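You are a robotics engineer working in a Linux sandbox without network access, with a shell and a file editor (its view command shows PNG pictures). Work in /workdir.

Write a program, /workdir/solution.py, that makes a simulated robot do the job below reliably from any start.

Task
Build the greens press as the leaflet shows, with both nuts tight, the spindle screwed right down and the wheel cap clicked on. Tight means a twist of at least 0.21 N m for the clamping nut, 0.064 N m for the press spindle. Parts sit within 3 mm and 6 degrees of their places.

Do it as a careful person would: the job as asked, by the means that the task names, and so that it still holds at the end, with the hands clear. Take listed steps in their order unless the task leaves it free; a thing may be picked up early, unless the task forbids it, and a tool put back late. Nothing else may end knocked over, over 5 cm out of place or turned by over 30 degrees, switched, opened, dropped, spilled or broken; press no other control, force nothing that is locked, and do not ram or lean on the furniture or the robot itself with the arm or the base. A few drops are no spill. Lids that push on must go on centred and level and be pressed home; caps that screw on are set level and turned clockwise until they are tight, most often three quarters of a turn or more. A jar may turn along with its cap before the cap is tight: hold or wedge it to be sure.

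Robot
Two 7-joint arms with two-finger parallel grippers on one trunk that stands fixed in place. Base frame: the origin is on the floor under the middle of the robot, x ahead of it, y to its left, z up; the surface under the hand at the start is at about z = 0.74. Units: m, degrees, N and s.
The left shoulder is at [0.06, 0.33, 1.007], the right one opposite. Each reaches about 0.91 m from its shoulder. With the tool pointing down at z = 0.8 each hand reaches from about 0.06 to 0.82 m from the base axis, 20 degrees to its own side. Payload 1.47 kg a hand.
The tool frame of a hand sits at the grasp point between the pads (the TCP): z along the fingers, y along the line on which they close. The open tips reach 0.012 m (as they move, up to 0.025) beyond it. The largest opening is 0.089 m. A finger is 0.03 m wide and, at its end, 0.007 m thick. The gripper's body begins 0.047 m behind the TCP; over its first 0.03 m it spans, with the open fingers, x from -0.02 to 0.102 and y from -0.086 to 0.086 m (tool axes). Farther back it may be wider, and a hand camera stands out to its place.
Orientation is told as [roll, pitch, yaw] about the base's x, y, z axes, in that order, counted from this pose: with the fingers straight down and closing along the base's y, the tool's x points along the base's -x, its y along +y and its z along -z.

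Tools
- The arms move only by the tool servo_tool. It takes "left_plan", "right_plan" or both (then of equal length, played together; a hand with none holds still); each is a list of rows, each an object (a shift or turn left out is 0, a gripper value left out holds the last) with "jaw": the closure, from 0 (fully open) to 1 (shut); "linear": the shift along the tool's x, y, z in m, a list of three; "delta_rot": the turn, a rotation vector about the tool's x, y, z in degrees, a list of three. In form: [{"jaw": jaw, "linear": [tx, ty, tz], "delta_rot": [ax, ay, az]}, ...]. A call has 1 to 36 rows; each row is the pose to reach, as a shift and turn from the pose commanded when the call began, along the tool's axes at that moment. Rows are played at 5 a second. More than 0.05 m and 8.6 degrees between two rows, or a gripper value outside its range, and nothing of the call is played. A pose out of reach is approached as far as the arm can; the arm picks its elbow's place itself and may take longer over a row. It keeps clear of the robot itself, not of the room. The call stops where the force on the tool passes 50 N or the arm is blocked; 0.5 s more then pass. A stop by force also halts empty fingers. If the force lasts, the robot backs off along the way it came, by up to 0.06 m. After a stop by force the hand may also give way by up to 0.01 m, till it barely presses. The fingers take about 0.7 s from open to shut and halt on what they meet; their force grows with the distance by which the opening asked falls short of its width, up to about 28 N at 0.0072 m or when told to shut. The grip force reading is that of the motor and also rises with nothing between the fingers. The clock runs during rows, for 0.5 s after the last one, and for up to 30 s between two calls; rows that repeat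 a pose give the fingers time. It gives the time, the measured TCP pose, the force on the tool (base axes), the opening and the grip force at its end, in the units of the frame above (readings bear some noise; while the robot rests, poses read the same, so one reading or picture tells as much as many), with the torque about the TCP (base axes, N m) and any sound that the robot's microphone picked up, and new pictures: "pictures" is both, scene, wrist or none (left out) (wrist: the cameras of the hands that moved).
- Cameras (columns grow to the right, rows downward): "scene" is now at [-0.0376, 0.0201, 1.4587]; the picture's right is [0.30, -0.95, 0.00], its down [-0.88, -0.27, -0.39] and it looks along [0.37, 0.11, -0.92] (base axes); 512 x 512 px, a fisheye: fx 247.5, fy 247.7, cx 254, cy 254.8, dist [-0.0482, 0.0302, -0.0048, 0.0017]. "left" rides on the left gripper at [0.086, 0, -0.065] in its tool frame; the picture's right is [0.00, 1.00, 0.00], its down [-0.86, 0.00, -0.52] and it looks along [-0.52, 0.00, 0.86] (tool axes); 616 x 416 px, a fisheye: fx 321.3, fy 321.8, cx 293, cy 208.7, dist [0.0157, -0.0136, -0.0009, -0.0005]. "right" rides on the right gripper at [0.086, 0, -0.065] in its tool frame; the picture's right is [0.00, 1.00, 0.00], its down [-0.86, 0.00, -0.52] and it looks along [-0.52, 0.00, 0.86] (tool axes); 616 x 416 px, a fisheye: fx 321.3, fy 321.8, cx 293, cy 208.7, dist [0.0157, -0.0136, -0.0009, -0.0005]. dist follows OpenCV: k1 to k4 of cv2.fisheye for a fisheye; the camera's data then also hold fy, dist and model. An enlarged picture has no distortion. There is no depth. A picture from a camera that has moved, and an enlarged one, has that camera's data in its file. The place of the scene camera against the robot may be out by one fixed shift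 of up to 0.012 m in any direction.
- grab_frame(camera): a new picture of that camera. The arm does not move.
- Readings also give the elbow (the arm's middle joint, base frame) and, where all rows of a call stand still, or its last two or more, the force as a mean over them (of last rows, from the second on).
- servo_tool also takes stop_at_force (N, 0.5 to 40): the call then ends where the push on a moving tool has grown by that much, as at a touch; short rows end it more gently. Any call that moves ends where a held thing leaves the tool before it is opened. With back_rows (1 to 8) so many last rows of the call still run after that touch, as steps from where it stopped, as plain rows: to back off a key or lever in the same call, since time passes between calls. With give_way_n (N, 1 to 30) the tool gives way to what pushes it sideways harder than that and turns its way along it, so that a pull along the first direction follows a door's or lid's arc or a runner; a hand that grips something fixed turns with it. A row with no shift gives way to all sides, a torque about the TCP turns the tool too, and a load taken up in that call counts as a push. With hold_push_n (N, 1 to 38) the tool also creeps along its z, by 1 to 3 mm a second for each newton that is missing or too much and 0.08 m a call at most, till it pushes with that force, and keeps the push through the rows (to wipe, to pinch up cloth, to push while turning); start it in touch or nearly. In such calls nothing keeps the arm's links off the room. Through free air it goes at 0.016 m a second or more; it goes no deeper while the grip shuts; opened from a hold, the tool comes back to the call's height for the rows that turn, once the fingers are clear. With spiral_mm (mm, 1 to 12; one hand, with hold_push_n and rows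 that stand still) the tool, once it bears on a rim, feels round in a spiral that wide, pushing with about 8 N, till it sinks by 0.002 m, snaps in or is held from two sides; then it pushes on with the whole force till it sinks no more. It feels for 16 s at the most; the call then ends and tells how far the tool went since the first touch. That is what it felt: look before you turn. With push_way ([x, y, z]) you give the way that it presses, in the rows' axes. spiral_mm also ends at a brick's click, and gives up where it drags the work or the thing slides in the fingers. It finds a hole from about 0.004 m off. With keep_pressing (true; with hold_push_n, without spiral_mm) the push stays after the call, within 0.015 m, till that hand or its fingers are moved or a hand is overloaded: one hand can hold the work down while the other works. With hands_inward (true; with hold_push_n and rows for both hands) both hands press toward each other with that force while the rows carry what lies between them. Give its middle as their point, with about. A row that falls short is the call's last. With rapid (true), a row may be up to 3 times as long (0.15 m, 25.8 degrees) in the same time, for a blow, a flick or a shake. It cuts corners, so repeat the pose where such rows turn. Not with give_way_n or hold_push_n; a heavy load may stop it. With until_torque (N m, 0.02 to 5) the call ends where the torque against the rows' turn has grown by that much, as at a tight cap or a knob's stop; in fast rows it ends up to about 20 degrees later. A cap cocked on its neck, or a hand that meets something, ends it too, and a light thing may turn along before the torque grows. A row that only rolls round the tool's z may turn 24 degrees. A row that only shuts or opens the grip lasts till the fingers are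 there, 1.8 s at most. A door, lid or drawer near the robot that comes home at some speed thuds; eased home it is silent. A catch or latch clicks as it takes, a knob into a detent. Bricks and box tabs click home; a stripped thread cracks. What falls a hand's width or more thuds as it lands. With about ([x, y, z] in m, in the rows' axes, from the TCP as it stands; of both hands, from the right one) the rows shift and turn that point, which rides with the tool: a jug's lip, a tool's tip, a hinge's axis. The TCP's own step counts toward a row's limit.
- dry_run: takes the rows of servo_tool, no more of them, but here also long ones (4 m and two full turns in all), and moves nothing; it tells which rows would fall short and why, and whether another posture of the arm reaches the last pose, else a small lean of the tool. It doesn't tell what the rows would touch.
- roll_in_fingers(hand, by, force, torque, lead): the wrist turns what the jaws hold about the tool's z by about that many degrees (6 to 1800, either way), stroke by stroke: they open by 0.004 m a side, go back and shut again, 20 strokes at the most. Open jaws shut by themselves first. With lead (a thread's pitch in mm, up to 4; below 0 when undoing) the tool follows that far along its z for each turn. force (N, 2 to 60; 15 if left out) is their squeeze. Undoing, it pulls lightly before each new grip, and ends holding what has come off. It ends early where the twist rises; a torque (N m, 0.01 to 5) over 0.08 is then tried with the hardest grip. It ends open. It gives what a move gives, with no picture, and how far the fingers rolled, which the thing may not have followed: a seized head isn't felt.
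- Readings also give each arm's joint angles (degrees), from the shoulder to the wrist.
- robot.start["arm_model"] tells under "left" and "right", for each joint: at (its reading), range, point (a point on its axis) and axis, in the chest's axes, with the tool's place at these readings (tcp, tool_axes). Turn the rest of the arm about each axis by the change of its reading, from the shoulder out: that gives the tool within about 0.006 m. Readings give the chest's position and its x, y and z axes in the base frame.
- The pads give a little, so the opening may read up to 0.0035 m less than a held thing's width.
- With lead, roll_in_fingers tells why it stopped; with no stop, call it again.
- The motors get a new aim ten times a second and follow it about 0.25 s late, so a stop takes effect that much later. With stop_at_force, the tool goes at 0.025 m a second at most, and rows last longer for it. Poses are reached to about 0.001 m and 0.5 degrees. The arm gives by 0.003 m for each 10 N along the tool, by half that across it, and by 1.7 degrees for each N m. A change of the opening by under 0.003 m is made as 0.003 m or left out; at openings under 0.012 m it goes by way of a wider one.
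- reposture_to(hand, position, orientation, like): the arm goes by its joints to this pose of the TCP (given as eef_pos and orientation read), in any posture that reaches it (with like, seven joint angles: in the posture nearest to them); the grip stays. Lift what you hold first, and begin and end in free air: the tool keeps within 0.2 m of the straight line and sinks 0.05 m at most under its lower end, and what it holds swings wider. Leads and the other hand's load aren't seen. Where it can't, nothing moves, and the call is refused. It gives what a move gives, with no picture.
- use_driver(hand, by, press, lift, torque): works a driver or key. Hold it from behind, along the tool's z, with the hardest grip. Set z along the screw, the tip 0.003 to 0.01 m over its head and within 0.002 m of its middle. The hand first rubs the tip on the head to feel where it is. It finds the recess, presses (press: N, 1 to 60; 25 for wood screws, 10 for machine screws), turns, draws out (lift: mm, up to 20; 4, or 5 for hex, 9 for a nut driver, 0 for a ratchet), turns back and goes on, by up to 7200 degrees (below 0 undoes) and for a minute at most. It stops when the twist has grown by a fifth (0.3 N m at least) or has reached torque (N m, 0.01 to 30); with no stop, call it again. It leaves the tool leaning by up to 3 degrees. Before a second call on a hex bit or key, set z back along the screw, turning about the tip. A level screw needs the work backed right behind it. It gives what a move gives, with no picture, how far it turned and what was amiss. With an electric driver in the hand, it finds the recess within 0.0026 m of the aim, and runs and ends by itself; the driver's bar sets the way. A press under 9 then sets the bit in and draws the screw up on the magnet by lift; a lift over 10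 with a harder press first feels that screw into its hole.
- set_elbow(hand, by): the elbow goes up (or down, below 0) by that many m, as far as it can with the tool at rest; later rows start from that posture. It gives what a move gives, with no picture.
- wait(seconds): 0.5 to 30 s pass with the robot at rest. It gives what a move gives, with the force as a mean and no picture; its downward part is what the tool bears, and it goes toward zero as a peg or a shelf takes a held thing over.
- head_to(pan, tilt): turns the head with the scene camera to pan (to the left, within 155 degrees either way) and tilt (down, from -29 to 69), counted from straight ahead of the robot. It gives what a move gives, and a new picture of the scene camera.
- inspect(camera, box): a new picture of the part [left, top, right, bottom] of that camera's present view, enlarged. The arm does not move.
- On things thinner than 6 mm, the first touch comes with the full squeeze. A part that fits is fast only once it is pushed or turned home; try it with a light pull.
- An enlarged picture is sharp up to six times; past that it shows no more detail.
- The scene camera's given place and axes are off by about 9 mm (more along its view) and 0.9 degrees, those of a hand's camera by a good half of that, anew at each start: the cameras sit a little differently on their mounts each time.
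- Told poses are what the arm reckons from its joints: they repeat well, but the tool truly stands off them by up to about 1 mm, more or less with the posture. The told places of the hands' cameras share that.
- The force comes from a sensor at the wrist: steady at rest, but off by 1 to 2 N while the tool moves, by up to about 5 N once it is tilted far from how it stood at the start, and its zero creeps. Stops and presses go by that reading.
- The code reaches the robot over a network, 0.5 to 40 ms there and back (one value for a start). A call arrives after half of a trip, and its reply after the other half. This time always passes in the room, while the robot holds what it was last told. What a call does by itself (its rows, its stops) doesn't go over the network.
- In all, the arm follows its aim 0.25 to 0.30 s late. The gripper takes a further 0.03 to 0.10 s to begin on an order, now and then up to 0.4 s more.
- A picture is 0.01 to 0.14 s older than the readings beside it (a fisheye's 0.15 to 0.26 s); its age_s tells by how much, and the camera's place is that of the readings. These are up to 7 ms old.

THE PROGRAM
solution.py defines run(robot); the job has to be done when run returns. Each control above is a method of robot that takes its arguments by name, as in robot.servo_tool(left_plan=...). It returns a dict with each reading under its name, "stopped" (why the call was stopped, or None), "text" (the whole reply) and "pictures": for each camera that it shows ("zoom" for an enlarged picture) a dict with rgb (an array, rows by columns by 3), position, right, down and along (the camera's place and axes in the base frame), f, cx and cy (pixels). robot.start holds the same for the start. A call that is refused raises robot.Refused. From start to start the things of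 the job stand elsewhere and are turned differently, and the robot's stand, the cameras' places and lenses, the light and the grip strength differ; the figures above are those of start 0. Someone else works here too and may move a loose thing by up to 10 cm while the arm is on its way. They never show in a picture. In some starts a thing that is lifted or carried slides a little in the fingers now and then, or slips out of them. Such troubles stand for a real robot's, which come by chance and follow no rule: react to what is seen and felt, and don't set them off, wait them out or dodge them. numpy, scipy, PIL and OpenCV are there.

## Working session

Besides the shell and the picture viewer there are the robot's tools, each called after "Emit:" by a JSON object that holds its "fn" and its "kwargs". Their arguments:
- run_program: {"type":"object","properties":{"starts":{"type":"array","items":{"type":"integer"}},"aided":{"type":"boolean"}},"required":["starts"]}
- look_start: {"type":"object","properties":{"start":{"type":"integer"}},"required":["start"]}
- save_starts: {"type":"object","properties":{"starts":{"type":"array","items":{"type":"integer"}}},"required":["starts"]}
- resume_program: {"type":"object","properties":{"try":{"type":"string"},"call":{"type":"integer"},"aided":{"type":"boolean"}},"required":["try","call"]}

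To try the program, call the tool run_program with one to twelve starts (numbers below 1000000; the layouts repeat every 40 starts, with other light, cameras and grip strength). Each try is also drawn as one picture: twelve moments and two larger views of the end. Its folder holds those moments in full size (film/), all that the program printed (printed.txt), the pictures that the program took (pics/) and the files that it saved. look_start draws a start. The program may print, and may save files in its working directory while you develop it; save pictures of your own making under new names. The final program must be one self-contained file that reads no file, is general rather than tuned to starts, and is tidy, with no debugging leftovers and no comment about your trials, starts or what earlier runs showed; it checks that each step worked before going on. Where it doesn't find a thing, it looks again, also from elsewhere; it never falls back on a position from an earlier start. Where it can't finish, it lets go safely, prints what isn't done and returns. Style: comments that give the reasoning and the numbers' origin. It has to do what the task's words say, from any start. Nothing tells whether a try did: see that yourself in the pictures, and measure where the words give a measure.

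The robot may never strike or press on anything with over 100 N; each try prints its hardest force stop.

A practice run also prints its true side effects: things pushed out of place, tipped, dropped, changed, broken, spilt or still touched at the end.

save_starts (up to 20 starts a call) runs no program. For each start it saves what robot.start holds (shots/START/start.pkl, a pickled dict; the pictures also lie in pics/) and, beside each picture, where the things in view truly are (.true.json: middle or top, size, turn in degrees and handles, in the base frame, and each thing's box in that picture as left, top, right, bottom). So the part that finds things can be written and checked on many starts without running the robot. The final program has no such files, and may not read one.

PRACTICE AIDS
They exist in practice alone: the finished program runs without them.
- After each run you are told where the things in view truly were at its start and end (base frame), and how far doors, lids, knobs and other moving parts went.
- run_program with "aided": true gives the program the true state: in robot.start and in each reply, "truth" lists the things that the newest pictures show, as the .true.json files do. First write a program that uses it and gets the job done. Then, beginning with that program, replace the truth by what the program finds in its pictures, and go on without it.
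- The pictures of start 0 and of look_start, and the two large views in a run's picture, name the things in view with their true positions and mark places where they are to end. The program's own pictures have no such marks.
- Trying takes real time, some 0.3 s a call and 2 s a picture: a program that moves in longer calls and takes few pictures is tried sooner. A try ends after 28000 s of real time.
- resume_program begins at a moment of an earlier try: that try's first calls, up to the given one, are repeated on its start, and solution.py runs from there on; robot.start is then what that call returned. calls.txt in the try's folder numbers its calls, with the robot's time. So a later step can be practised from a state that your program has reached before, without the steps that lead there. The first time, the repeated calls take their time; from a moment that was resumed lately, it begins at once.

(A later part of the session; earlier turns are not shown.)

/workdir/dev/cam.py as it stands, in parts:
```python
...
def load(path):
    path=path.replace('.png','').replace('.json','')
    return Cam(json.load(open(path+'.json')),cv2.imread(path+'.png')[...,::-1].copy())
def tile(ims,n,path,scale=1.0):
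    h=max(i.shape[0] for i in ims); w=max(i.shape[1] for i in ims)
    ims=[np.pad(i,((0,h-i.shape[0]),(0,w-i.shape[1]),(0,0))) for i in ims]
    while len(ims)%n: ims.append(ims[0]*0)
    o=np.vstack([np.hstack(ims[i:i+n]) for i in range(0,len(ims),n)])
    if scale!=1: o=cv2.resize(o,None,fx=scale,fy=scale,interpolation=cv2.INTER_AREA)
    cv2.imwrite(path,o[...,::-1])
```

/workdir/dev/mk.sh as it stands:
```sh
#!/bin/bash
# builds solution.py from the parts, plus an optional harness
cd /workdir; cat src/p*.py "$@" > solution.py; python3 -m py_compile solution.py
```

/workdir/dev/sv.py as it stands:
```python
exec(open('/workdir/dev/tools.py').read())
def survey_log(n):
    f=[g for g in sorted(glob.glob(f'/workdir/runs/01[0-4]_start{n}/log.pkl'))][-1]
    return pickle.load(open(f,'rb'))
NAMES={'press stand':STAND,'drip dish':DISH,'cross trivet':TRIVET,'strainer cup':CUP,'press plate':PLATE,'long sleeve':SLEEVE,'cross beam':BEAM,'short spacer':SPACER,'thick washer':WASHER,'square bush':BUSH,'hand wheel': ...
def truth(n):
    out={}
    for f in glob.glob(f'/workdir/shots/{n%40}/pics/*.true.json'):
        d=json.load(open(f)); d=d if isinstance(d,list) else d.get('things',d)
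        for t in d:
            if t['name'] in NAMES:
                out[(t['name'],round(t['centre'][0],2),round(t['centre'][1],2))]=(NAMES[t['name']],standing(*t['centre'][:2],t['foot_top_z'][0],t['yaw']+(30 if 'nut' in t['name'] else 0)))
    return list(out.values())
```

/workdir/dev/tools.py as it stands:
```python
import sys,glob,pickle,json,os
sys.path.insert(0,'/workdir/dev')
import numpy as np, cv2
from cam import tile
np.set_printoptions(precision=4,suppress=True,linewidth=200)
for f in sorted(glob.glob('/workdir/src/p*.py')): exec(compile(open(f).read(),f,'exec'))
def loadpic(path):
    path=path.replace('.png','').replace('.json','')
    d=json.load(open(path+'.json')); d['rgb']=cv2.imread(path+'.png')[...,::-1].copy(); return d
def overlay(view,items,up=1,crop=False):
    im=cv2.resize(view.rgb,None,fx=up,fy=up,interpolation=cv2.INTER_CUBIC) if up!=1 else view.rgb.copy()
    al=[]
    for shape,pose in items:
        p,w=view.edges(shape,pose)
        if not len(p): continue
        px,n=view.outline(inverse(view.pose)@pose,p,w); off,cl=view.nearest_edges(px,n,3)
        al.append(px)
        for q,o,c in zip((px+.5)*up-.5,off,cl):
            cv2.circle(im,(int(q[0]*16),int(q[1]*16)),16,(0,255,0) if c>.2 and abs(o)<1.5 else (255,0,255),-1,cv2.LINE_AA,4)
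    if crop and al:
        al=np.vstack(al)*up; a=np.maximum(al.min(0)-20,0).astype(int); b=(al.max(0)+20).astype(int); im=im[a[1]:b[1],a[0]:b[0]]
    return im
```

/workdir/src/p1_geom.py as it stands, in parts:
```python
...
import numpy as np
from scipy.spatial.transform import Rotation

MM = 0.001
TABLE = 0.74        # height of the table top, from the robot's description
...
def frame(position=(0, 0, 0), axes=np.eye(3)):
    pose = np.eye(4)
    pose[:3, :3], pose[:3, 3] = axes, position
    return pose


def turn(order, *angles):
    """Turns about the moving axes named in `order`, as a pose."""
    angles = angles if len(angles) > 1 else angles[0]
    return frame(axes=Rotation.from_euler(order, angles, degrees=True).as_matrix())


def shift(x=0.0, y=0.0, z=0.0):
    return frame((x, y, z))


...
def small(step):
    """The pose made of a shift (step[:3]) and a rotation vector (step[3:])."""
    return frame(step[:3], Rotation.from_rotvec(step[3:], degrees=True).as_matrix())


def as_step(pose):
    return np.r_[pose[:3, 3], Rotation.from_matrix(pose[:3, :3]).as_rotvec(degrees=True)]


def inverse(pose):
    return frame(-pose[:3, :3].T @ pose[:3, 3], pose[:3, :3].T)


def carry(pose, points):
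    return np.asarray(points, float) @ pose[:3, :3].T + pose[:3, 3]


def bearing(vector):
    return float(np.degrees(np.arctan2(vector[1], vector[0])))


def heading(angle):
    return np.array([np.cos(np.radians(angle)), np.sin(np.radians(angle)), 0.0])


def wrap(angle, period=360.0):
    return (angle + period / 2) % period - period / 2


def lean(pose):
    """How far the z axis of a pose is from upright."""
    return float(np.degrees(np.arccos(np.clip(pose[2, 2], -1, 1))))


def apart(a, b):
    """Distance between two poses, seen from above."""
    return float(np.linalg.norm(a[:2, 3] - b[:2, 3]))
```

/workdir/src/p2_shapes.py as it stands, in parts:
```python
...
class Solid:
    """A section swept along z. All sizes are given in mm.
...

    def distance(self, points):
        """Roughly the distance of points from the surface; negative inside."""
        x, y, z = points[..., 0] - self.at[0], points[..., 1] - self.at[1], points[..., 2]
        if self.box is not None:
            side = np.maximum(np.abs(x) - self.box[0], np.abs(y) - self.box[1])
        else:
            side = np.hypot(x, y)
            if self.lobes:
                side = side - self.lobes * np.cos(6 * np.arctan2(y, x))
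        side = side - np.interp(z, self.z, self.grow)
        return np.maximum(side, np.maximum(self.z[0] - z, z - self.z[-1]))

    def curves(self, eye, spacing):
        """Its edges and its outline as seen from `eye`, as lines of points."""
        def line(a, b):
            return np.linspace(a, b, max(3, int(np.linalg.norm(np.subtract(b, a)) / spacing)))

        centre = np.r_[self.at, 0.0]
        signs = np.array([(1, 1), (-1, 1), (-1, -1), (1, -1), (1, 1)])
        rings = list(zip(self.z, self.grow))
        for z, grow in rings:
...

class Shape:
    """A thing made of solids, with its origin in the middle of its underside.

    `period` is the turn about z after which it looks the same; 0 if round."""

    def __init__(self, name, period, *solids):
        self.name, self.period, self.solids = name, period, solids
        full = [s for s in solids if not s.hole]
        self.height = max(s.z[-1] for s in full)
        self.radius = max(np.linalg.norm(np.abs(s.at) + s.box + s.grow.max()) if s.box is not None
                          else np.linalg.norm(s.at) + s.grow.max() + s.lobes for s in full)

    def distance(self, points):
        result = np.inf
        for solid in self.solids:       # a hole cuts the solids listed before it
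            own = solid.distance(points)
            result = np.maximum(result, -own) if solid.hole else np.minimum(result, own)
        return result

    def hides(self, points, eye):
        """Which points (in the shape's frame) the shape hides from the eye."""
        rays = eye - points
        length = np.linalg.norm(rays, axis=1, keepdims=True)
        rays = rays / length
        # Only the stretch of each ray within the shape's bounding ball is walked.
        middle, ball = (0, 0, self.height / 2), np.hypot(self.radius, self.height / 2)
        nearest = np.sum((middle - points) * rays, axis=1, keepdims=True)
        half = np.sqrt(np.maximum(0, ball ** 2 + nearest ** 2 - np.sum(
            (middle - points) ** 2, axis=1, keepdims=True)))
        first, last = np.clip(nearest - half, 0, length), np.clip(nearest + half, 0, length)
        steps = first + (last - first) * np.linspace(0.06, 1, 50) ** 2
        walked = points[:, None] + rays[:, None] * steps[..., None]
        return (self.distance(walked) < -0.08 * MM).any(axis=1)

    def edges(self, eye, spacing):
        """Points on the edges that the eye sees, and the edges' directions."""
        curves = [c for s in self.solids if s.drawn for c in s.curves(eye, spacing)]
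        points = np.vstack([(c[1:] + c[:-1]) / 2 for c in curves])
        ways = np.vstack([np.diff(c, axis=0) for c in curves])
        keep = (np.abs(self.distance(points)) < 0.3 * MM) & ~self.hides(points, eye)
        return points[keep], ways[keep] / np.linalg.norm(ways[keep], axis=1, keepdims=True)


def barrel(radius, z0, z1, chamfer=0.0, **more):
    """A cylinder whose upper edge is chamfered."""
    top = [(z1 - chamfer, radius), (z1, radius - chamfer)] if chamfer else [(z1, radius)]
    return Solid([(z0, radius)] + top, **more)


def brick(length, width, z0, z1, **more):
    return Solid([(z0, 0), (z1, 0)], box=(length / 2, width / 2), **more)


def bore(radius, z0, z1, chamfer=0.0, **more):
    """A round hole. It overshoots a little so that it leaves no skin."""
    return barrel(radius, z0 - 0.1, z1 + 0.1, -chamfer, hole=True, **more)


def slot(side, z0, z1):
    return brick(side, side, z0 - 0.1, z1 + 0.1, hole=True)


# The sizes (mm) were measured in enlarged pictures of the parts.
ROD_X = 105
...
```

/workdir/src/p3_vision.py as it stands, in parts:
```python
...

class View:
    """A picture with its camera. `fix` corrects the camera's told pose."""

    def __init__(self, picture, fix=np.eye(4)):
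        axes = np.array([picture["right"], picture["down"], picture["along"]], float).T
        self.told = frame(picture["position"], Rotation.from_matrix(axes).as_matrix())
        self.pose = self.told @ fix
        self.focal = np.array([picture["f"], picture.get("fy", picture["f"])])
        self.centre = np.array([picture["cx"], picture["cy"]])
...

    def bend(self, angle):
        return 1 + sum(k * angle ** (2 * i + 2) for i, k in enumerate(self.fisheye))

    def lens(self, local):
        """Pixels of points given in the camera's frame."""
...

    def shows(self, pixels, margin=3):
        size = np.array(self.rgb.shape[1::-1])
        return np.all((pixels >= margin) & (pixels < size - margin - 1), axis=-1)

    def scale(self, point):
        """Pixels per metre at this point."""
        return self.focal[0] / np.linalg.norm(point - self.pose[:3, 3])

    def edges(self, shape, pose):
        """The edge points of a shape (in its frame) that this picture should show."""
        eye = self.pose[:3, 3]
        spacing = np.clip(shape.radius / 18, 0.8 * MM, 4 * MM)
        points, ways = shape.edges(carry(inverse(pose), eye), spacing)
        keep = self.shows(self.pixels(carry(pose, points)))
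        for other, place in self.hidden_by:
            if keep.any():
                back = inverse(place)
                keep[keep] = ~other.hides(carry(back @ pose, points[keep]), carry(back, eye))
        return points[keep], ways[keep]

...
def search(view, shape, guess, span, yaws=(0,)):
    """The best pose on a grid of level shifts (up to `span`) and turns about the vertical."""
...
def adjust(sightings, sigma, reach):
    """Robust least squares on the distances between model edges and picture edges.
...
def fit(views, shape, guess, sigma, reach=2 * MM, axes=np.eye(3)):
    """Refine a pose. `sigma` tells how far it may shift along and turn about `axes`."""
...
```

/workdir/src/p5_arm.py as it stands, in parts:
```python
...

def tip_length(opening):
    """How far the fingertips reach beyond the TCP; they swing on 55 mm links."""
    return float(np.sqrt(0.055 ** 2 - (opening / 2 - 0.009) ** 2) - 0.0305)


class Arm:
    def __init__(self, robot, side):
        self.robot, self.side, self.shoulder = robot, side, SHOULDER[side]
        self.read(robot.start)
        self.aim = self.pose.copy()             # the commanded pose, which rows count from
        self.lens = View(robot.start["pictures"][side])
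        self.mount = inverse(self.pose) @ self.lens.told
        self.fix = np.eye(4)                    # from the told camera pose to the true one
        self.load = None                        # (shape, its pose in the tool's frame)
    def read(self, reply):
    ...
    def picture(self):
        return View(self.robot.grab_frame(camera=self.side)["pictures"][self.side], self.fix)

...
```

```bash
cd /workdir && python3 - <<'E'
s=open('src/p2_shapes.py').read()
a=s.index('class Shape:'); b=s.index('    def distance(self, points):\n        result')
s=s[:a]+'''class Shape:
    """A thing made of solids, with its origin in the middle of its underside.

    period: the turn about z after which it is the same again; 0 if it is round.
    rests: the poses, counted from the table top, in which it may be found.
    pinches: the places where it may be gripped."""

    def __init__(self, name, colour, period, solids, rests=(np.eye(4),), pinches=()):
        self.name, self.colour, self.period = name, colour, period
        self.solids, self.rests, self.pinches = solids, rests, pinches
        full = [s for s in solids if not s.hole]
        self.height = max(s.z[-1] for s in full)
        self.radius = max(np.linalg.norm(np.abs(s.at) + s.box + s.grow.max()) if s.box is not None
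                          else np.linalg.norm(s.at) + s.grow.max() + s.lobes for s in full)
        # Points inside it: they stand for its bulk, and a picture shows its colour there.
        cloud = np.vstack([s.scatter() for s in full if s.drawn])
        self.body = np.random.default_rng(0).permutation(cloud[self.distance(cloud) < 0])[:300]

'''+s[b:]
s=s.replace('''    def curves(self, eye, spacing):''','''    def scatter(self):
        """Random points in and about the solid, one in 8 cubic mm."""
        half = self.grow.max() + (np.full(2, self.lobes) if self.box is None else self.box)
        low, high = np.r_[self.at - half, self.z[0]], np.r_[self.at + half, self.z[-1]]
        return np.random.default_rng(0).uniform(low, high, (int(np.prod(high - low) / 8e-9), 3))

    def curves(self, eye, spacing):''')
i=s.index('# The sizes (mm) were measured')
s=s[:i]+'''class Pinch:
    """A grip across `width` on the line through (x, y), closing along y. All in mm.

    The part touches the pads up to the height `top`; the tips stay above `low`.
    The grip can be repeated every `every` degrees round the part."""

    def __init__(self, width, low, top, x=0, y=0, every=15, phase=0):
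        self.width, self.low, self.top, self.at = width * MM, low * MM, top * MM, (x * MM, y * MM)
        self.spins = np.arange(0, 360, every) + phase


def lying(height, tip=90.0, middle=0.0):
    """A part tipped over by `tip` degrees; the point `middle` mm up its axis is `height` mm high."""
    return shift(z=height * MM) @ turn("Y", tip) @ shift(z=-middle * MM)


# The sizes (mm) were measured in enlarged pictures of the parts.
ROD_X = 105
STAND = Shape("press stand", "metal", 180, [
    brick(260, 170, 0, 10),
    *[Solid([(10, 5), (160, 5), (161, 4), (180, 4), (181, 3)], at=(x, 0)) for x in (-ROD_X, ROD_X)],
    *[Solid([(10, 5), (12, 5), (20, 0.5)], at=(x, y))
      for x in (-57.8, 57.8) for y in (-57.8, 57.8)]])
# A flat pad bridges a curved wall, so these 3 mm walls grip like 4.6 mm ones.
DISH = Shape("drip dish", "white", 0, [barrel(75, 0, 28), bore(72, 4, 28)],
             pinches=[Pinch(4.6, 7, 28, y=y) for y in (-72.7, 72.7)])
CUP = Shape("strainer cup", "metal", 0, [barrel(68, 0, 60), bore(65, 4, 60)],
            pinches=[Pinch(4.8, 28, 60, y=y) for y in (-65.6, 65.6)])
TRIVET = Shape("cross trivet", "black", 90, [brick(138, 12, 0, 12), brick(12, 138, 0, 12)],
               pinches=[Pinch(12, 1.5, 12, x=x, every=90) for x in (-26, 26)])
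PLATE = Shape("press plate", "white", 0, [barrel(62, 0, 6), barrel(12, 6, 75)],
              pinches=[Pinch(24, 48, 75)])
SLEEVE = Shape("long sleeve", "black", 0, [barrel(11, 0, 110, 0.6), bore(5.4, 0, 110, 0.9)],
               rests=[shift(z=8 * MM)], pinches=[Pinch(22, 76, 110)])
BEAM = Shape("cross beam", "green", 180, [brick(250, 40, 0, 12), slot(25.3, 0, 12),
                                          *[bore(5.9, 0, 12, at=(x, 0)) for x in (-ROD_X, ROD_X)]],
             pinches=[Pinch(40, 1.5, 12, every=180)])
SPACER = Shape("short spacer", "white", 0, [barrel(11, 0, 16, 0.6), bore(5.3, 0, 16, 0.6)],
               pinches=[Pinch(22, 2, 16)])
BUSH = Shape("square bush", "brass", 90, [brick(24, 24, 0, 10), brick(36, 36, 10, 26), bore(7, 0, 26)],
             pinches=[Pinch(36, 12, 26, every=90)])
WASHER = Shape("thick washer", "brass", 0, [barrel(13, 0, 8, 0.6), bore(5.3, 0, 8, 0.6)],
               pinches=[Pinch(26, 1.5, 8)])
NUT = Shape("clamping nut", "red", 60,
            [barrel(9, 0, 5), barrel(15.5, 5, 17, 0.8, lobes=1.25), bore(4.3, 0, 17)],
            pinches=[Pinch(29.6, 3, 17, every=60)])
SPINDLE = Shape("press spindle", "metal", 90,
                [barrel(6.8, 0, 52), barrel(16, 52, 67, 1), brick(11.8, 11.8, 67, 85), barrel(4, 85, 94, 1)],
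                rests=[lying(15.7, 80, 52), shift(z=4 * MM)],
                pinches=[Pinch(32, 44, 67), Pinch(11.8, 69, 85, every=90)])
WHEEL = Shape("hand wheel", "red", 90,
              [barrel(50, 0, 11), bore(39, 0, 11), brick(80, 8, 1.5, 8.3), brick(8, 80, 1.5, 8.3),
               barrel(15, 0, 18), slot(13.1, 0, 18)],
              pinches=[Pinch(30, 10, 18)])
CAP = Shape("wheel cap", "black", 0, [Solid([(0, 12), (11.5, 12), (14, 0)])],
            pinches=[Pinch(24, 2.5, 11.5)])
BLOCK = Shape("spindle block", "wood", 90, [brick(56, 56, 0, 40), bore(7.9, 4, 40)])
RACK = Shape("sleeve rack", "wood", 180,
             [brick(100, 45, 0, 8), *[barrel(4, 8, 48, at=(x, 0), drawn=False) for x in (-28, 28)]])
# An A3 page that leans back by 30 degrees; the unseen slab behind it stands for its easel.
LEAFLET = Shape("leaflet", "metal", 180, [brick(297, 420, 100, 102), brick(293, 416, 0, 100, drawn=False)],
                rests=[lying(131, -60, 102)])


def hand_balls(opening):
    """Balls (x, y, z, radius) that fill the hand, in the tool's frame; sizes from pictures of it.

    The fingers are true to size. The rest is some 5 mm stouter than it is."""
    face, tip = opening / 2 / MM, tip_length(opening) / MM
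    finger = ([(x, face + 3.5, tip - 3.5, 3.5) for x in (-11.5, -5.7, 0, 5.7, 11.5)]
              + [(x, face + 6.5, tip - z, 6.5) for x in (-8.5, 0, 8.5) for z in (13, 22, 31, 40)]
              + [(0, face + y, tip - z, 17) for y, z in ((17, 52), (28, 58), (38, 66))]
              + [(0, 32, -72, 25), (0, 24, -100, 35), (0, 14, -140, 45)])
    rest = [(0, 0, -72, 25), (0, 0, -185, 48), (0, 0, -240, 58), (0, 50, -160, 28), (-42, 0, -85, 22),
            (-42, 0, -108, 22), (94, 0, -78, 29), (65, 0, -100, 22), (40, 0, -120, 22)]
    return np.vstack([finger, np.multiply(finger, (1, -1, 1, 1)), rest]) * MM


def tip_length(opening):
    """How far the fingertips reach beyond the TCP; they swing on 55 mm links."""
    return float(np.sqrt(0.055 ** 2 - (opening / 2 - 0.009) ** 2) - 0.0305)


def carry_balls(pose, balls):
    return np.c_[carry(pose, balls[:, :3]), balls[:, 3]]


'''
open('src/p2_shapes.py','w').write(s)

s=open('src/p3_vision.py').read()
a=s.index('class View:'); b=s.index('    def bend(')
s=s[:a]+'''# Bounds on (warmth, greenness, lightness): log ratios of the colour channels, counted from
# those of the blue table, which takes out the camera's colour cast and exposure.
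COLOURS = {"table": ((-0.2, -0.07, -9), (0.13, 0.07, 9)),
           "white": ((0.22, -0.08, -0.15), (0.55, 0.08, 9)),
           "black": ((0.13, -0.08, -9), (0.55, 0.08, -0.3)),
           "metal": ((0.13, -0.08, -9), (0.55, 0.08, 9)),
           "green": ((-0.2, 0.12, -9), (0.4, 9, 9)),
           "red": ((0.55, -9, -9), (9, -0.17, 9)),
           "brass": ((0.5, 0.07, -9), (9, 9, 9)),
           "wood": ((0.58, -0.1, -9), (1.25, 0.1, 9))}


class View:
    """A picture with its camera. `hand` holds the balls of the hand that is in it."""

    def __init__(self, picture, fix=np.eye(4), hand=()):
        axes = np.array([picture["right"], picture["down"], picture["along"]], float).T
        self.told = frame(picture["position"], Rotation.from_matrix(axes).as_matrix())
        self.focal = np.array([picture["f"], picture.get("fy", picture["f"])])
        self.centre = np.array([picture["cx"], picture["cy"]])
        self.fisheye = picture.get("dist")
        self.rgb = np.asarray(picture["rgb"])
        # On a log scale an edge between two dark faces counts like one between bright ones.
        self.tone = cv2.GaussianBlur(np.log(self.rgb.astype(np.float32) + 30), (0, 0), 0.8)
        self.hidden_by = []     # (shape, pose) of things that may stand in the way
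        self.hand, self.colours = hand, {}
        self.correct(fix)

    def correct(self, fix):
        """Go from the camera's told pose to its true one, and blank out the fingers."""
        self.pose = self.told @ fix
        self.open = np.ones(self.rgb.shape[:2], np.uint8)
        for *centre, radius in self.hand:
            local = carry(inverse(self.pose), centre)
            if local[2] > 0.5 * np.linalg.norm(local) > radius:
                ring = local + (radius + MM) * np.array([heading(a) for a in range(0, 360, 30)])
                cv2.fillConvexPoly(self.open, self.lens(ring).astype(np.int32), 0)

    def coloured(self, name):
        """A map that is 1 where the picture has this colour."""
        if not self.colours:
            red, green, blue = cv2.split(np.log(
                cv2.GaussianBlur(self.rgb.astype(np.float32), (0, 0), 0.7) + 12))
            hue = np.dstack([red - blue, green - (red + blue) / 2, (red + green + blue) / 3])
            # The table is the bluest large thing in sight.
            table = hue[..., 0] < np.percentile(hue[..., 0], 8) + 0.08
            hue -= np.median(hue[table], axis=0)
            self.colours = {key: np.all((hue > low) & (hue < high), axis=2)
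                            for key, (low, high) in COLOURS.items()}
        return self.colours[name]

'''+s[b:]
a=s.index('    def shows('); b=s.index('    def scale(')
s=s[:a]+'''    def read(self, image, pixels):
        """The values of a map at these pixels; 0 outside the picture."""
        size = np.array(self.rgb.shape[1::-1])
        inside = np.all((pixels >= 3) & (pixels < size - 4), axis=-1)
        whole = (pixels * inside[..., None] + 0.5).astype(int)
        return image[whole[..., 1], whole[..., 0]] * inside

    def shows(self, pixels):
        return self.read(self.open, pixels) > 0

'''+s[b:]
open('src/p3_vision.py','w').write(s)
s=open('src/p5_arm.py').read()
a=s.index('def tip_length'); b=s.index('class Arm')
open('src/p5_arm.py','w').write(s[:a]+s[b:])
E
cat > src/p4_find.py <<'E'
# --------------------------------------------------------------------------
# Finding things anywhere on the table: first by colour, then by their edges
# --------------------------------------------------------------------------

WORK_AREA = ((0.15, 1.0), (-0.5, 0.9))      # what the two hands can reach, in x and y


def colour_shares(views, points, colours):
    """For each set of points, the share that has each colour, and how well the set is seen.

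    Steep views count most, since little is hidden from them."""
    shares, seen = np.zeros((len(colours), len(points))), np.zeros(len(points))
    for view in views:
        rays = view.pose[:3, 3] - points[:, 0]
        steep = (rays[:, 2] / np.linalg.norm(rays, axis=1)) ** 6
        near = steep > 0.01
        pixels = view.pixels(points[near])
        weight = view.shows(pixels) * steep[near, None]
        seen[near] += weight.mean(1)
        for share, colour in zip(shares, colours):
            share[near] += (view.read(view.coloured(colour), pixels) * weight).mean(1)
    return shares / (seen + 1e-3), seen


def distinct_yaws(shape, rest):
    """Turns about the vertical, close enough that one of them matches to a few mm."""
    span = shape.period if lean(rest) % 180 < 1 else 360
    return np.arange(0, max(span, 1), np.clip(0.5 / shape.radius, 5, 20))


def colour_matches(views, shape, rest, count):
    """The poses at which the shape's colour fills it and the table shows round it."""
    bulk = carry(shift(z=TABLE) @ rest, shape.body)
    anchor = bulk[np.argmin(np.linalg.norm(bulk - bulk.mean(0), axis=1))]
    step = np.clip(shape.radius / 15, 2.5 * MM, 12 * MM)
    # The border: points a little outside the shape as seen from above.
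    random = np.random.default_rng(0)
    border = bulk + (4 * MM + step) * np.array([heading(a) for a in random.uniform(0, 360, len(bulk))])
    gaps = np.linalg.norm(border[:, None, :2] - bulk[:, :2], axis=2).min(1)
    border = border[np.argsort(-gaps)[:24]]

    spots = np.stack(np.meshgrid(*[np.arange(*span, step) for span in WORK_AREA], [anchor[2]]),
                     axis=-1).reshape(-1, 1, 3)
    halo = np.array([heading(a) for a in range(0, 360, 60)]) * (shape.radius + 0.02)
    (own,), seen = colour_shares(views, spots, [shape.colour])
    spots = spots[(own > 0.4) & (seen > 0.03)]
    spots = spots[colour_shares(views, spots + halo, ["table"])[0][0] > 0.1]    # not the floor
    scores, yaws = [], distinct_yaws(shape, rest)
    for yaw in yaws:
        spin = turn("Z", yaw) @ shift(*-anchor)
        (inside,), _ = colour_shares(views, spots + carry(spin, bulk[:32]), [shape.colour])
        (outside, table), _ = colour_shares(views, spots + carry(spin, border), [shape.colour, "table"])
        scores.append(inside * (1 - outside + table) / 2)
    scores, found = np.array(scores), []
    while len(found) < count and scores.size and scores.max() > 0.2:
        i, j = np.unravel_index(scores.argmax(), scores.shape)
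        pose = shift(*spots[j, 0]) @ turn("Z", yaws[i]) @ shift(*-anchor) @ shift(z=TABLE) @ rest
        found.append((scores[i, j], pose))
        near = np.linalg.norm(spots[:, 0] - spots[j, 0], axis=1) < max(0.02, shape.radius / 3)
        scores[np.ix_(np.abs(wrap(yaws - yaws[i])) < 95 if lean(rest) % 180 > 1 else yaws >= 0, near)] = 0
    return found


def detect(views, shape, known, count=1, rests=None):
    """The likeliest poses of a shape, best first, as (score, pose).

    `known` lists the things whose places are taken already."""
    results = []
    for rest in shape.rests if rests is None else rests:
        for colour, pose in colour_matches(views, shape, rest, count + 3):
            middle = carry(pose, shape.body.mean(0))
            best = sorted((v for v in views if v.shows(v.pixels(carry(pose, shape.body))).mean() > 0.4),
                          key=lambda v: -v.scale(middle))[:2]
            for view in best:
                view.hidden_by = [(thing.shape, thing.pose) for thing in known]
            pose, support = fit(best, shape, pose, [0.01, 0.01, 0, 0, 0, 8], max(4 * MM, shape.radius / 12))
            results.append((colour * support, pose))
    taken, found = [(thing.shape, thing.pose) for thing in known], []
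    for score, pose in sorted(results, key=lambda result: -result[0]):
        if not any(overlap(shape, pose, *other) for other in taken):
            found.append((score, pose))
            taken.append((shape, pose))
    return found


def overlap(shape, pose, other, place):
    """Whether two things would take up the same room."""
    return (other.distance(carry(inverse(place) @ pose, shape.body)) < 0.5 * MM).mean() > 0.1


class Thing:
    def __init__(self, shape, pose):
        self.shape, self.pose = shape, pose


E
cat > /tmp/t.py <<'E'
exec(open('/workdir/dev/sv.py').read())
NAMES={k:v for k,v in NAMES.items()}
import time
ORDER=[(LEAFLET,1),(STAND,1),(DISH,1),(PLATE,1),(CUP,1),(BEAM,2),(WHEEL,1),(TRIVET,1),(SLEEVE,2),(RACK,1),(BLOCK,1),(BUSH,1),(NUT,2),(WASHER,2),(SPACER,2),(CAP,1),(SPINDLE,1)]
for n in map(int,sys.argv[1:]):
    T=truth(n); log=survey_log(n)
    V=[View(l['pic'],hand=carry_balls(l['tool'],hand_balls(.089))) for l in log]
    known=[]; out=[]
    for sh,c in ORDER:
        t=time.time(); r=detect(V,sh,known,c)
        err=[min([apart(p,q) for s,q in T if s is sh]+[9]) for _,p in r[:c]]
        out.append('%s %s|%s %s %.1fs'%(sh.name.split()[-1],' '.join('%.2f'%s for s,_ in r[:c]),' '.join('%.2f'%s for s,_ in r[c:c+1]),' '.join('%.0f'%(e*1e3) if e<9 else '-' for e in err),time.time()-t))
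        known+=[Thing(sh,p) for _,p in r[:c]]
    print(n,'; '.join(out))
    for v in V: v.hidden_by=[]
    tile([overlay(v,[(k.shape,k.pose) for k in known])//(2-v.open[...,None]) for v in V],3,f'/tmp/d{n}.png')
E
python3 /tmp/t.py 41
```

```text
41 leaflet 0.70|0.12 - 10.9s; stand 0.10| 236 8.9s; dish 0.06|0.01 470 0.9s; plate 0.04| 807 1.1s; cup 0.06|0.04 656 1.3s; beam 0.43 0.40| 13 12 1.1s; wheel 0.21| 10 1.1s; trivet 0.52|0.15 10 2.4s; sleeve 0.44 0.20|0.18 17 160 1.1s; rack 0.24| - 1.0s; block 0.13|0.12 - 0.9s; bush 0.33|0.09 5 0.8s; nut 0.38 0.33| 105 4 1.1s; washer 0.34 0.34| 2 3 0.8s; spacer 0.37 0.27|0.23 2 769 2.1s; cap 0.70|0.50 - 0.9s; spindle 0.46|0.30 - 37.5s
```

View /tmp/d41.png

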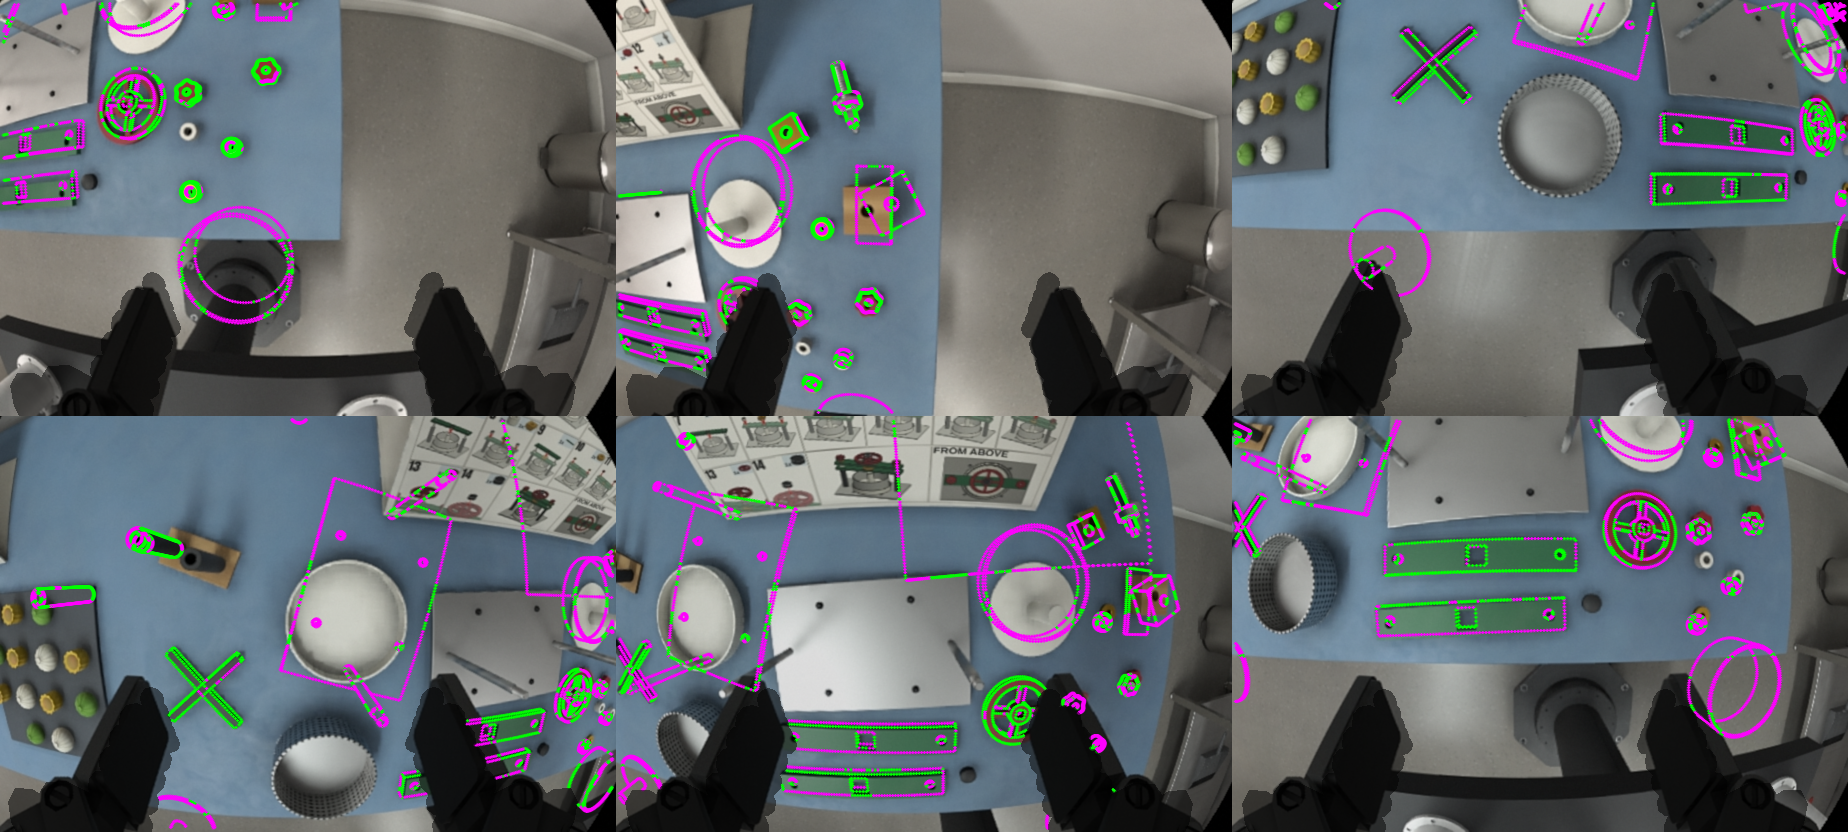

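```bash
cd /workdir && python3 - <<'E'
s=open('src/p2_shapes.py').read()
a=s.index("        first, last = np.clip(nearest - half"); b=s.index("    def edges(self, eye")
s=s[:a]+'''        first, last = np.clip(nearest - half, 0, length), np.clip(nearest + half, 0, length)
        hidden = (last > first)[:, 0]
        if hidden.any():
            steps = (first + (last - first) * np.linspace(0.06, 1, 50) ** 2)[hidden]
            walked = points[hidden, None] + rays[hidden, None] * steps[..., None]
            hidden[hidden] = (self.distance(walked) < -0.08 * MM).any(axis=1)
        return hidden

'''+s[b:]
s=s.replace('''def hand_balls(opening):''','''class Thing:
    def __init__(self, shape, pose):
        self.shape, self.pose = shape, pose

    def middle(self):
        return carry(self.pose, (0, 0, self.shape.height / 2))

    def overlaps(self, other):
        """Whether the two would take up the same room."""
        inside = other.shape.distance(carry(inverse(other.pose) @ self.pose, self.shape.body))
        return (inside < 0.5 * MM).mean() > 0.1


def clearance(balls, things):
    """The smallest gap between balls (x, y, z, radius) and the table or these things."""
    gap = (balls[:, 2] - balls[:, 3]).min() - TABLE
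    for thing in things:
        bound = np.hypot(thing.shape.radius, thing.shape.height / 2)
        near = balls[np.linalg.norm(balls[:, :3] - thing.middle(), axis=1) - balls[:, 3] < bound + gap]
        if len(near):
            gap = min(gap, (thing.shape.distance(carry(inverse(thing.pose), near[:, :3])) - near[:, 3]).min())
    return gap


def hand_balls(opening):''')
open('src/p2_shapes.py','w').write(s)
s=open('src/p3_vision.py').read()
s=s.replace("self.hidden_by = []     # (shape, pose) of things that may stand in the way","self.hidden_by = []     # things that may stand in the way")
s=s.replace('''        for other, place in self.hidden_by:
            if keep.any():
                back = inverse(place)
                keep[keep] = ~other.hides(carry(back @ pose, points[keep]), carry(back, eye))''','''        for other in self.hidden_by:
            back = inverse(other.pose)
            keep[keep] = ~other.shape.hides(carry(back @ pose, points[keep]), carry(back, eye))''')
s+='''def calibrate(views, thing, span):
    """The correction of a hand camera's pose, from views of one thing lying on the table.

    Seen from several sides, the thing seems to stand in several places; the
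    correction is the one that makes them agree. It is sought within `span`."""
    shape, seen = thing.shape, []
    for view in views:
        # Most of the error lies along the view, where it changes the apparent size.
        guesses = [search(view, shape, shift(z=dz) @ thing.pose, 2.5 * span)
                   for dz in np.linspace(-span, span, 1 + 2 * int(span / (6 * MM)))]
        pose, _ = max((fit([view], shape, guess, [0.005] * 3 + [0.3, 0.3, 3], 3 * MM)
                       for guess in guesses), key=lambda result: result[1])
        seen.append(carry(inverse(view.pose) @ pose, np.zeros(3)))

    def local(view, x):         # x: camera correction (6), then the thing's shift and turn (6)
        return inverse(view.pose @ small(x[:6])) @ thing.pose @ small(x[6:])

    # The robot's description gives about 5 mm and half a degree for the camera.
    sigma = np.array([0.006, 0.006, 0.01, 0.5, 0.5, 0.5, 0.02, 0.02, 0, 0, 0, 3])
    rough = sigma * least_squares(lambda u: np.r_[np.concatenate(
        [local(v, u * sigma)[:3, 3] - point for v, point in zip(views, seen)]) / MM, u],
        np.zeros(12), loss="soft_l1").x
    x, support = adjust([(v, shape, lambda x, v=v: local(v, rough + x)) for v in views], sigma, 3 * MM)
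    x += rough
    return small(x[:6]), thing.pose @ small(x[6:]), support


'''
open('src/p3_vision.py','w').write(s)
s=open('src/p1_geom.py').read()
s=s.replace("from scipy.spatial","from scipy.optimize import least_squares\nfrom scipy.spatial")
open('src/p1_geom.py','w').write(s)

s=open('src/p4_find.py').read()
a=s.index('def colour_matches')
s=s[:a]+'''def spots_on_table(views, step):
    """A grid of points on the table top, which is the convex hull of the largest blue patch."""
    def grid(spacing):
        return np.stack(np.meshgrid(*[np.arange(*span, spacing) for span in WORK_AREA], TABLE),
                        axis=-1)[:, :, 0]

    coarse = grid(0.01)
    blue = colour_shares(views, coarse.reshape(-1, 1, 3), ["table"])[0].reshape(coarse.shape[:2]) > 0.6
    _, patches, sizes, _ = cv2.connectedComponentsWithStats(blue.astype(np.uint8))
    large = np.flatnonzero(sizes[1:, cv2.CC_STAT_AREA] > 30) + 1
    if not len(large):
        return np.zeros((0, 3))
    sides = ConvexHull(coarse[np.isin(patches, large)][:, :2], qhull_options="QJ").equations
    spots = grid(step).reshape(-1, 3)
    return spots[(spots[:, :2] @ sides[:, :2].T + sides[:, 2] < 0.015).all(axis=1)]


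def colour_matches(views, shape, rest, known, count):
    """The poses at which the shape's colour fills it and the table shows round it."""
    bulk = carry(rest, shape.body)
    anchor = bulk[np.argmin(np.linalg.norm(bulk - bulk.mean(0), axis=1))] * (1, 1, 0)
    bulk -= anchor
    step = np.clip(shape.radius / 12, 2.5 * MM, 12 * MM)
    # The border: points a little outside the shape as seen from above.
    ways = np.random.default_rng(0).uniform(0, 360, len(bulk))
    border = bulk + (4 * MM + step) * np.array([heading(way) for way in ways])
    gaps = np.linalg.norm(border[:, None, :2] - bulk[:, :2], axis=2).min(1)
    border = border[np.argsort(-gaps)[:24]]

    spots = spots_on_table(views, step)
    core = bulk[np.argmin(np.linalg.norm(bulk[:, :2], axis=1))]
    spots = spots[colour_shares(views, spots[:, None] + core, [shape.colour])[0][0] > 0.4]
    for thing in known:
        inside = thing.shape.distance(carry(inverse(thing.pose), spots + core)) < 3 * MM
        spots = spots[~inside]
    scores, yaws = [], distinct_yaws(shape, rest)
    for yaw in yaws:
        spin = turn("Z", yaw)
        (inside,), _ = colour_shares(views, spots[:, None] + carry(spin, bulk[:32]), [shape.colour])
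        (own, table), _ = colour_shares(views, spots[:, None] + carry(spin, border), [shape.colour, "table"])
        scores.append(inside * (1 - own + table) / 2)
    scores, found = np.array(scores), []
    while len(found) < count and scores.size and scores.max() > 0.2:
        i, j = np.unravel_index(scores.argmax(), scores.shape)
        found.append((scores[i, j], shift(*spots[j]) @ turn("Z", yaws[i]) @ shift(*-anchor) @ rest))
        near = np.linalg.norm(spots - spots[j], axis=1) < max(0.02, shape.radius / 3)
        scores[np.ix_(np.abs(wrap(yaws - yaws[i])) < 95, near)] = 0
    return found


def detect(views, shape, known, count=1):
    """The likeliest things of this shape that aren't among the known ones, as (score, thing)."""
    results = []
    for rest in shape.rests:
        for colour, pose in colour_matches(views, shape, rest, known, count + 3):
            thing = Thing(shape, pose)
            best = sorted((v for v in views if v.shows(v.pixels(carry(pose, shape.body))).mean() > 0.4),
                          key=lambda v: -v.scale(thing.middle()))[:2]
            for view in best:
                view.hidden_by = known
            thing.pose, support = fit(best, shape, pose, [0.01, 0.01, 0, 0, 0, 8],
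                                      max(4 * MM, shape.radius / 12))
            results.append((colour * support, thing))
    found = []
    for score, thing in sorted(results, key=lambda result: -result[0]):
        if not any(thing.overlaps(other) for other in known + [other for _, other in found]):
            found.append((score, thing))
    return found


'''
open('src/p4_find.py','w').write(s)
s=open('src/p1_geom.py').read()
s=s.replace("from scipy.spatial.transform","from scipy.spatial import ConvexHull\nfrom scipy.spatial.transform")
open('src/p1_geom.py','w').write(s)
E
cat > src/p5_arm.py <<'E'
# --------------------------------------------------------------------------
# The arms
# --------------------------------------------------------------------------

OPEN = 0.089            # the largest opening
FLIP = turn("X", 180)   # from upright axes to those of a tool that points down
UPPER_ARM, FOREARM = 0.298, 0.351       # from the arm model
LONGEST = 0.638         # shoulder to wrist: their sum, less a reserve
MARGIN = 0.02           # kept from everything on the way; the arm cuts corners by half of that
CRUISE = TABLE + 0.16   # an empty hand goes above any loose part, in case one has been moved


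class Trouble(Exception):
    """A step went wrong; it may be tried again."""


def hand_pose(position, camera_way, tilt=0.0, roll=0.0):
    """A tool pose, told by the bearing from the fingers to the hand camera.

    A positive tilt swings the fingers toward that bearing, which lifts the camera."""
    return shift(*position) @ turn("ZYX", camera_way, -tilt, roll) @ FLIP


class Arm:
    def __init__(self, robot, side):
        self.robot, self.side = robot, side
        self.sign = 1 if side == "left" else -1
        self.shoulder = np.array([0.06, 0.33 * self.sign, 1.007])
        self.read(robot.start)
        self.aim = self.pose.copy()             # the commanded pose, which rows count from
        self.lens = View(robot.start["pictures"][side])
        self.mount = inverse(self.pose) @ self.lens.told
        self.fix = np.eye(4)                    # from the told camera pose to the true one
        self.load, self.grip = None, None       # the thing held, and its pose in the tool's frame

    def read(self, reply):
        """Take in the readings of a reply. Returns why the arm stopped early, if it did."""
        roll, pitch, yaw = reply[self.side + "_orientation"]
        self.pose = (shift(*reply[self.side + "_eef_pos"]) @ turn("ZYX", yaw, pitch, roll)
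                     @ turn("Y", 180))
        self.width = reply[self.side + "_width"]
        self.force = np.array(reply[self.side + "_contact_force"])
        self.joints = np.array(reply[self.side + "_joint angles"])
        self.reply = reply
        return reply["stopped"]

    # ---- reach

    def wrist(self, pose):
        """The wrist's centre: 247 mm behind the TCP and 76 mm aside (from the arm model)."""
        along = pose[:3, 2]
        flange = pose[:3, 3] - 0.247 * along
        aside = self.shoulder - flange - along * np.dot(self.shoulder - flange, along)
        return flange + 0.076 * aside / (np.linalg.norm(aside) + 1e-9)

    def outward(self, point):
        return bearing(np.asarray(point) - self.shoulder)

    def strain(self, pose):
        """How awkward a pose is, from about 0 (easy) to 3; infinite if it is out of reach."""
        span = self.wrist(pose) - self.shoulder
        stretch = np.linalg.norm(span)
        if not 0.2 < stretch < LONGEST:
            return np.inf
        # With the elbow up, the forearm's axis dips under the line from shoulder to wrist.
        dip = np.arccos((stretch ** 2 + FOREARM ** 2 - UPPER_ARM ** 2) / (2 * stretch * FOREARM)) + 0.22
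        slope = np.arcsin(span[2] / stretch) - dip
        x, y, z = (heading(bearing(span)) * np.cos(slope) + (0, 0, np.sin(slope))) @ pose[:3, :3]
        twist, bend = abs(bearing((x, y))), np.degrees(np.arccos(z))    # the last two joints
        if twist > 150:         # the joint ends at 175 degrees, and the elbow may stand aside
            return np.inf
        return (twist / 150) ** 2 + max(0, stretch - 0.59) / 0.05 + max(0, 20 - bend) / 20

    def balls(self, pose, opening, shape=None, grip=None):
        """Balls that fill the hand, the forearm and the load, in the base frame."""
        wrist = self.wrist(pose)
        parts = [carry_balls(pose, hand_balls(opening)),
                 [(*wrist + (self.shoulder - wrist) * share, 0.06) for share in (0, 0.15, 0.3, 0.45)]]
        if shape is not None:
            parts.append(np.c_[carry(pose @ grip, shape.body), np.zeros(len(shape.body))])
        return np.vstack(parts)

    # ---- paths

    def angles(self, pose):
        """Camera bearing, tilt and roll. The last joint is at mid range with the
        camera pointing outward, so the bearing is counted from there."""
        way, tilt, roll = Rotation.from_matrix((pose @ FLIP)[:3, :3]).as_euler("ZYX", degrees=True)
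        middle = self.outward(pose[:3, 3])
        return np.array([middle + wrap(way - middle), -tilt, roll])

    def line(self, start, end, step=0.03):
        """Rows from one pose to another; a row may be 50 mm and 8.6 degrees long."""
        a, b = self.angles(start), self.angles(end)
        count = int(max(1, np.ceil(np.linalg.norm(end[:3, 3] - start[:3, 3]) / step),
                        np.ceil(np.abs(b - a).sum() / 8)))
        return [hand_pose(start[:3, 3] + (end[:3, 3] - start[:3, 3]) * i / count,
                          *(a + (b - a) * i / count)) for i in range(1, count + 1)]

    def raised(self, pose, things, margin, *hand):
        """The pose lifted until the hand (opening, load, grip) is clear of everything."""
        balls, lift = self.balls(pose, *hand), 0.0
        while (gap := clearance(balls + (0, 0, lift, 0), things)) < margin:
            lift += max(margin - gap, 4 * MM)
        return shift(z=lift) @ pose

    def route(self, goal, things, *hand):
        """Rows that lead to the goal over whatever is in the way, or None.

        Far out the arm can neither rise nor turn much, so it may draw in first."""
        def drawn_in(pose, limit):
            excess = np.linalg.norm((pose[:3, 3] - self.shoulder)[:2]) - limit
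            return shift(*-max(0, excess) * heading(self.outward(pose[:3, 3]))) @ pose

        for limit in (1.0, 0.66, 0.58, 0.5, 0.42):
            stops = [self.aim, drawn_in(self.aim, limit), drawn_in(goal, limit), goal]
            path = [self.aim] + [pose for a, b in zip(stops, stops[1:]) if not np.allclose(a, b)
                                 for pose in self.line(a, b)]
            gone = np.r_[0, np.cumsum([apart(a, b) for a, b in zip(path, path[1:])])]
            left, first, last = gone[-1] - gone, self.aim[2, 3], goal[2, 3]
            if len(hand) > 1:       # a load goes low, so that it comes to no harm if it falls
                level = np.max([first - gone, last - left, np.full(len(path), min(first, last))], axis=0)
            else:
                level = np.maximum(np.linspace(first, last, len(path)),
                                   np.minimum(np.minimum(first + gone, last + left), CRUISE))
            path = [shift(z=z - pose[2, 3]) @ pose for z, pose in zip(level, path)]
            lifts = np.array([self.raised(pose, things, MARGIN, *hand)[2, 3] for pose in path]) - level
            # Be up one row before each obstacle, and don't dive between two of them.
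            needs = maximum_filter1d(np.where(lifts > 0, level + lifts, 0), 3)
            level = np.maximum(level, np.minimum(np.maximum.accumulate(needs),
                                                 np.maximum.accumulate(needs[::-1])[::-1]))
            path = [self.aim] + [shift(z=z - pose[2, 3]) @ pose for z, pose in zip(level, path)] + [goal]
            rows = [pose for a, b in zip(path, path[1:]) if not np.allclose(a, b, atol=1e-5)
                    for pose in self.line(a, b, 0.04)]
            if all(np.linalg.norm(self.wrist(pose) - self.shoulder) < LONGEST + 6 * MM for pose in rows):
                return rows + [goal]
        return None

    # ---- moving

    def play(self, poses, opening=None, **options):
        """Run through these poses. Returns why the arm stopped early, if it did."""
        while poses:
            steps = []
            for pose in poses[:36]:     # a call takes 36 rows, and turns of under half a circle
                steps.append(as_step(inverse(self.aim) @ pose))
                if np.linalg.norm(steps[-1][3:]) > 150:
                    break
            rows = [{"linear": s[:3].tolist(), "delta_rot": s[3:].tolist()} for s in steps]
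            if opening is not None:
                rows[0]["jaw"] = float(np.clip(1 - opening / OPEN, 0, 1))
            stopped = self.read(self.robot.servo_tool(**{self.side + "_plan": rows}, **options))
            self.aim, poses = poses[len(rows) - 1].copy(), poses[len(rows):]
            miss = as_step(inverse(self.aim) @ self.pose)
            if stopped or np.linalg.norm(miss[:3]) > 2.5 * MM or np.linalg.norm(miss[3:]) > 1.2:
                self.aim = self.pose.copy()
                if stopped or poses:
                    return stopped or "the arm fell short"
        return None

    def move(self, target, step=0.03, **options):
        rows = self.line(self.aim, target, step)
        return self.play(rows + rows[-1:], **options)

    def travel(self, goal, things, opening=None):
        """Go to a pose in free air, over whatever stands between."""
        hand = ((max(self.width, opening or 0),) if self.load is None
                else (self.width, self.load.shape, self.grip))
        rows = self.route(goal, [thing for thing in things if thing is not self.load], *hand)
        if rows is None:
            raise Trouble(f"the {self.side} hand finds no way")
        stopped = self.play(rows, opening)
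        if stopped or np.linalg.norm(self.pose[:3, 3] - goal[:3, 3]) > 5 * MM:
            raise Trouble(f"the {self.side} hand didn't arrive: {stopped}")

    def unwind(self):
        """Roll the last joint to the middle of its range; a pure roll may take 24 degrees a row."""
        angle = self.joints[6] * self.sign
        count = int(abs(angle) / 20) + 1
        self.play([self.aim @ turn("Z", angle * (i + 1) / count) for i in range(count)])

    # ---- seeing

    def view(self, picture):
        return View(picture, self.fix, carry_balls(self.pose, hand_balls(self.width)))

    def picture(self):
        return self.view(self.robot.grab_frame(camera=self.side)["pictures"][self.side])

    def close_up(self, things, margin=0.008):
        """A picture of these things, enlarged as far as they fit into it."""
        self.lens.pose = self.pose @ self.mount @ self.fix
        pixels = self.lens.pixels(np.vstack([carry(t.pose, t.shape.body) for t in things]))
        size = np.array(self.lens.rgb.shape[1::-1])
        low, high = np.clip(pixels.min(0), 0, size), np.clip(pixels.max(0), 0, size)
        # A sixfold enlargement is the most that adds detail.
        half = max((high - low).max() / 2 + margin * self.lens.scale(things[0].middle()), size[0] / 12)
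        if half > 0.45 * size[1]:
            return self.picture()
        middle = np.clip((low + high) / 2, half, size - half)
        box = [int(v) for v in np.r_[middle - half, middle + half]]
        return self.view(self.robot.inspect(camera=self.side, box=box)["pictures"]["zoom"])


E
sed -i 's/^from scipy.optimize/from scipy.ndimage import maximum_filter1d\nfrom scipy.optimize/' src/p1_geom.py
cat > dev/h_cal.py <<'E'
import pickle,time
def run(robot):
    L,R=Arm(robot,'left'),Arm(robot,'right'); log={'views':[],'cal':{}}
    def park(a): a.move(hand_pose((.33,a.sign*.55,1.1),a.sign*40))
    R.unwind(); L.unwind(); park(L)
    for a,spots,shape in ((R,[(.72,-.22),(.42,-.2)],WHEEL),(L,[(.42,.55),(.70,.55),(.69,.18),(.44,.18)],BEAM)):
        V=[]
        for x,y in spots:
            a.move(hand_pose((x,y,1.08),0,24)); V.append(a.picture())
        t=time.time()
        score,thing=max(detect(V,shape,[]),key=lambda r:r[0]); print(score,thing.pose[:3,3],time.time()-t)
        C=[]
        for z,ways in ((.97,(-110,0,110)),(.85,(110,0,-110))):
            for way in ways:
                a.move(hand_pose((*thing.pose[:2,3],z),a.outward(thing.pose[:3,3])+way)); C.append(a.close_up([thing],.03 if z>.9 else .008))
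            t=time.time()
            d,thing.pose,sup=calibrate(C,thing,.012 if z>.9 else .002); a.fix=a.fix@d
            for v in V+C: v.correct(a.fix)
            print(a.side,as_step(a.fix).round(4),thing.pose[:3,3].round(4),round(sup,2),round(time.time()-t,1))
        log['views']+=V; log['cal'][a.side]=(C,thing.pose,a.fix)
        a.move(shift(z=.15)@a.aim); park(a)
    def pack(v): return {k:x for k,x in v.__dict__.items() if k not in('tone','colours','hidden_by','open')}
    pickle.dump(dict(views=[pack(v) for v in log['views']],cal={k:([pack(v) for v in c],p,f) for k,(c,p,f) in log['cal'].items()}),open('log.pkl','wb'))
E
dev/mk.sh dev/h_cal.py
```

```text
(no output)
```

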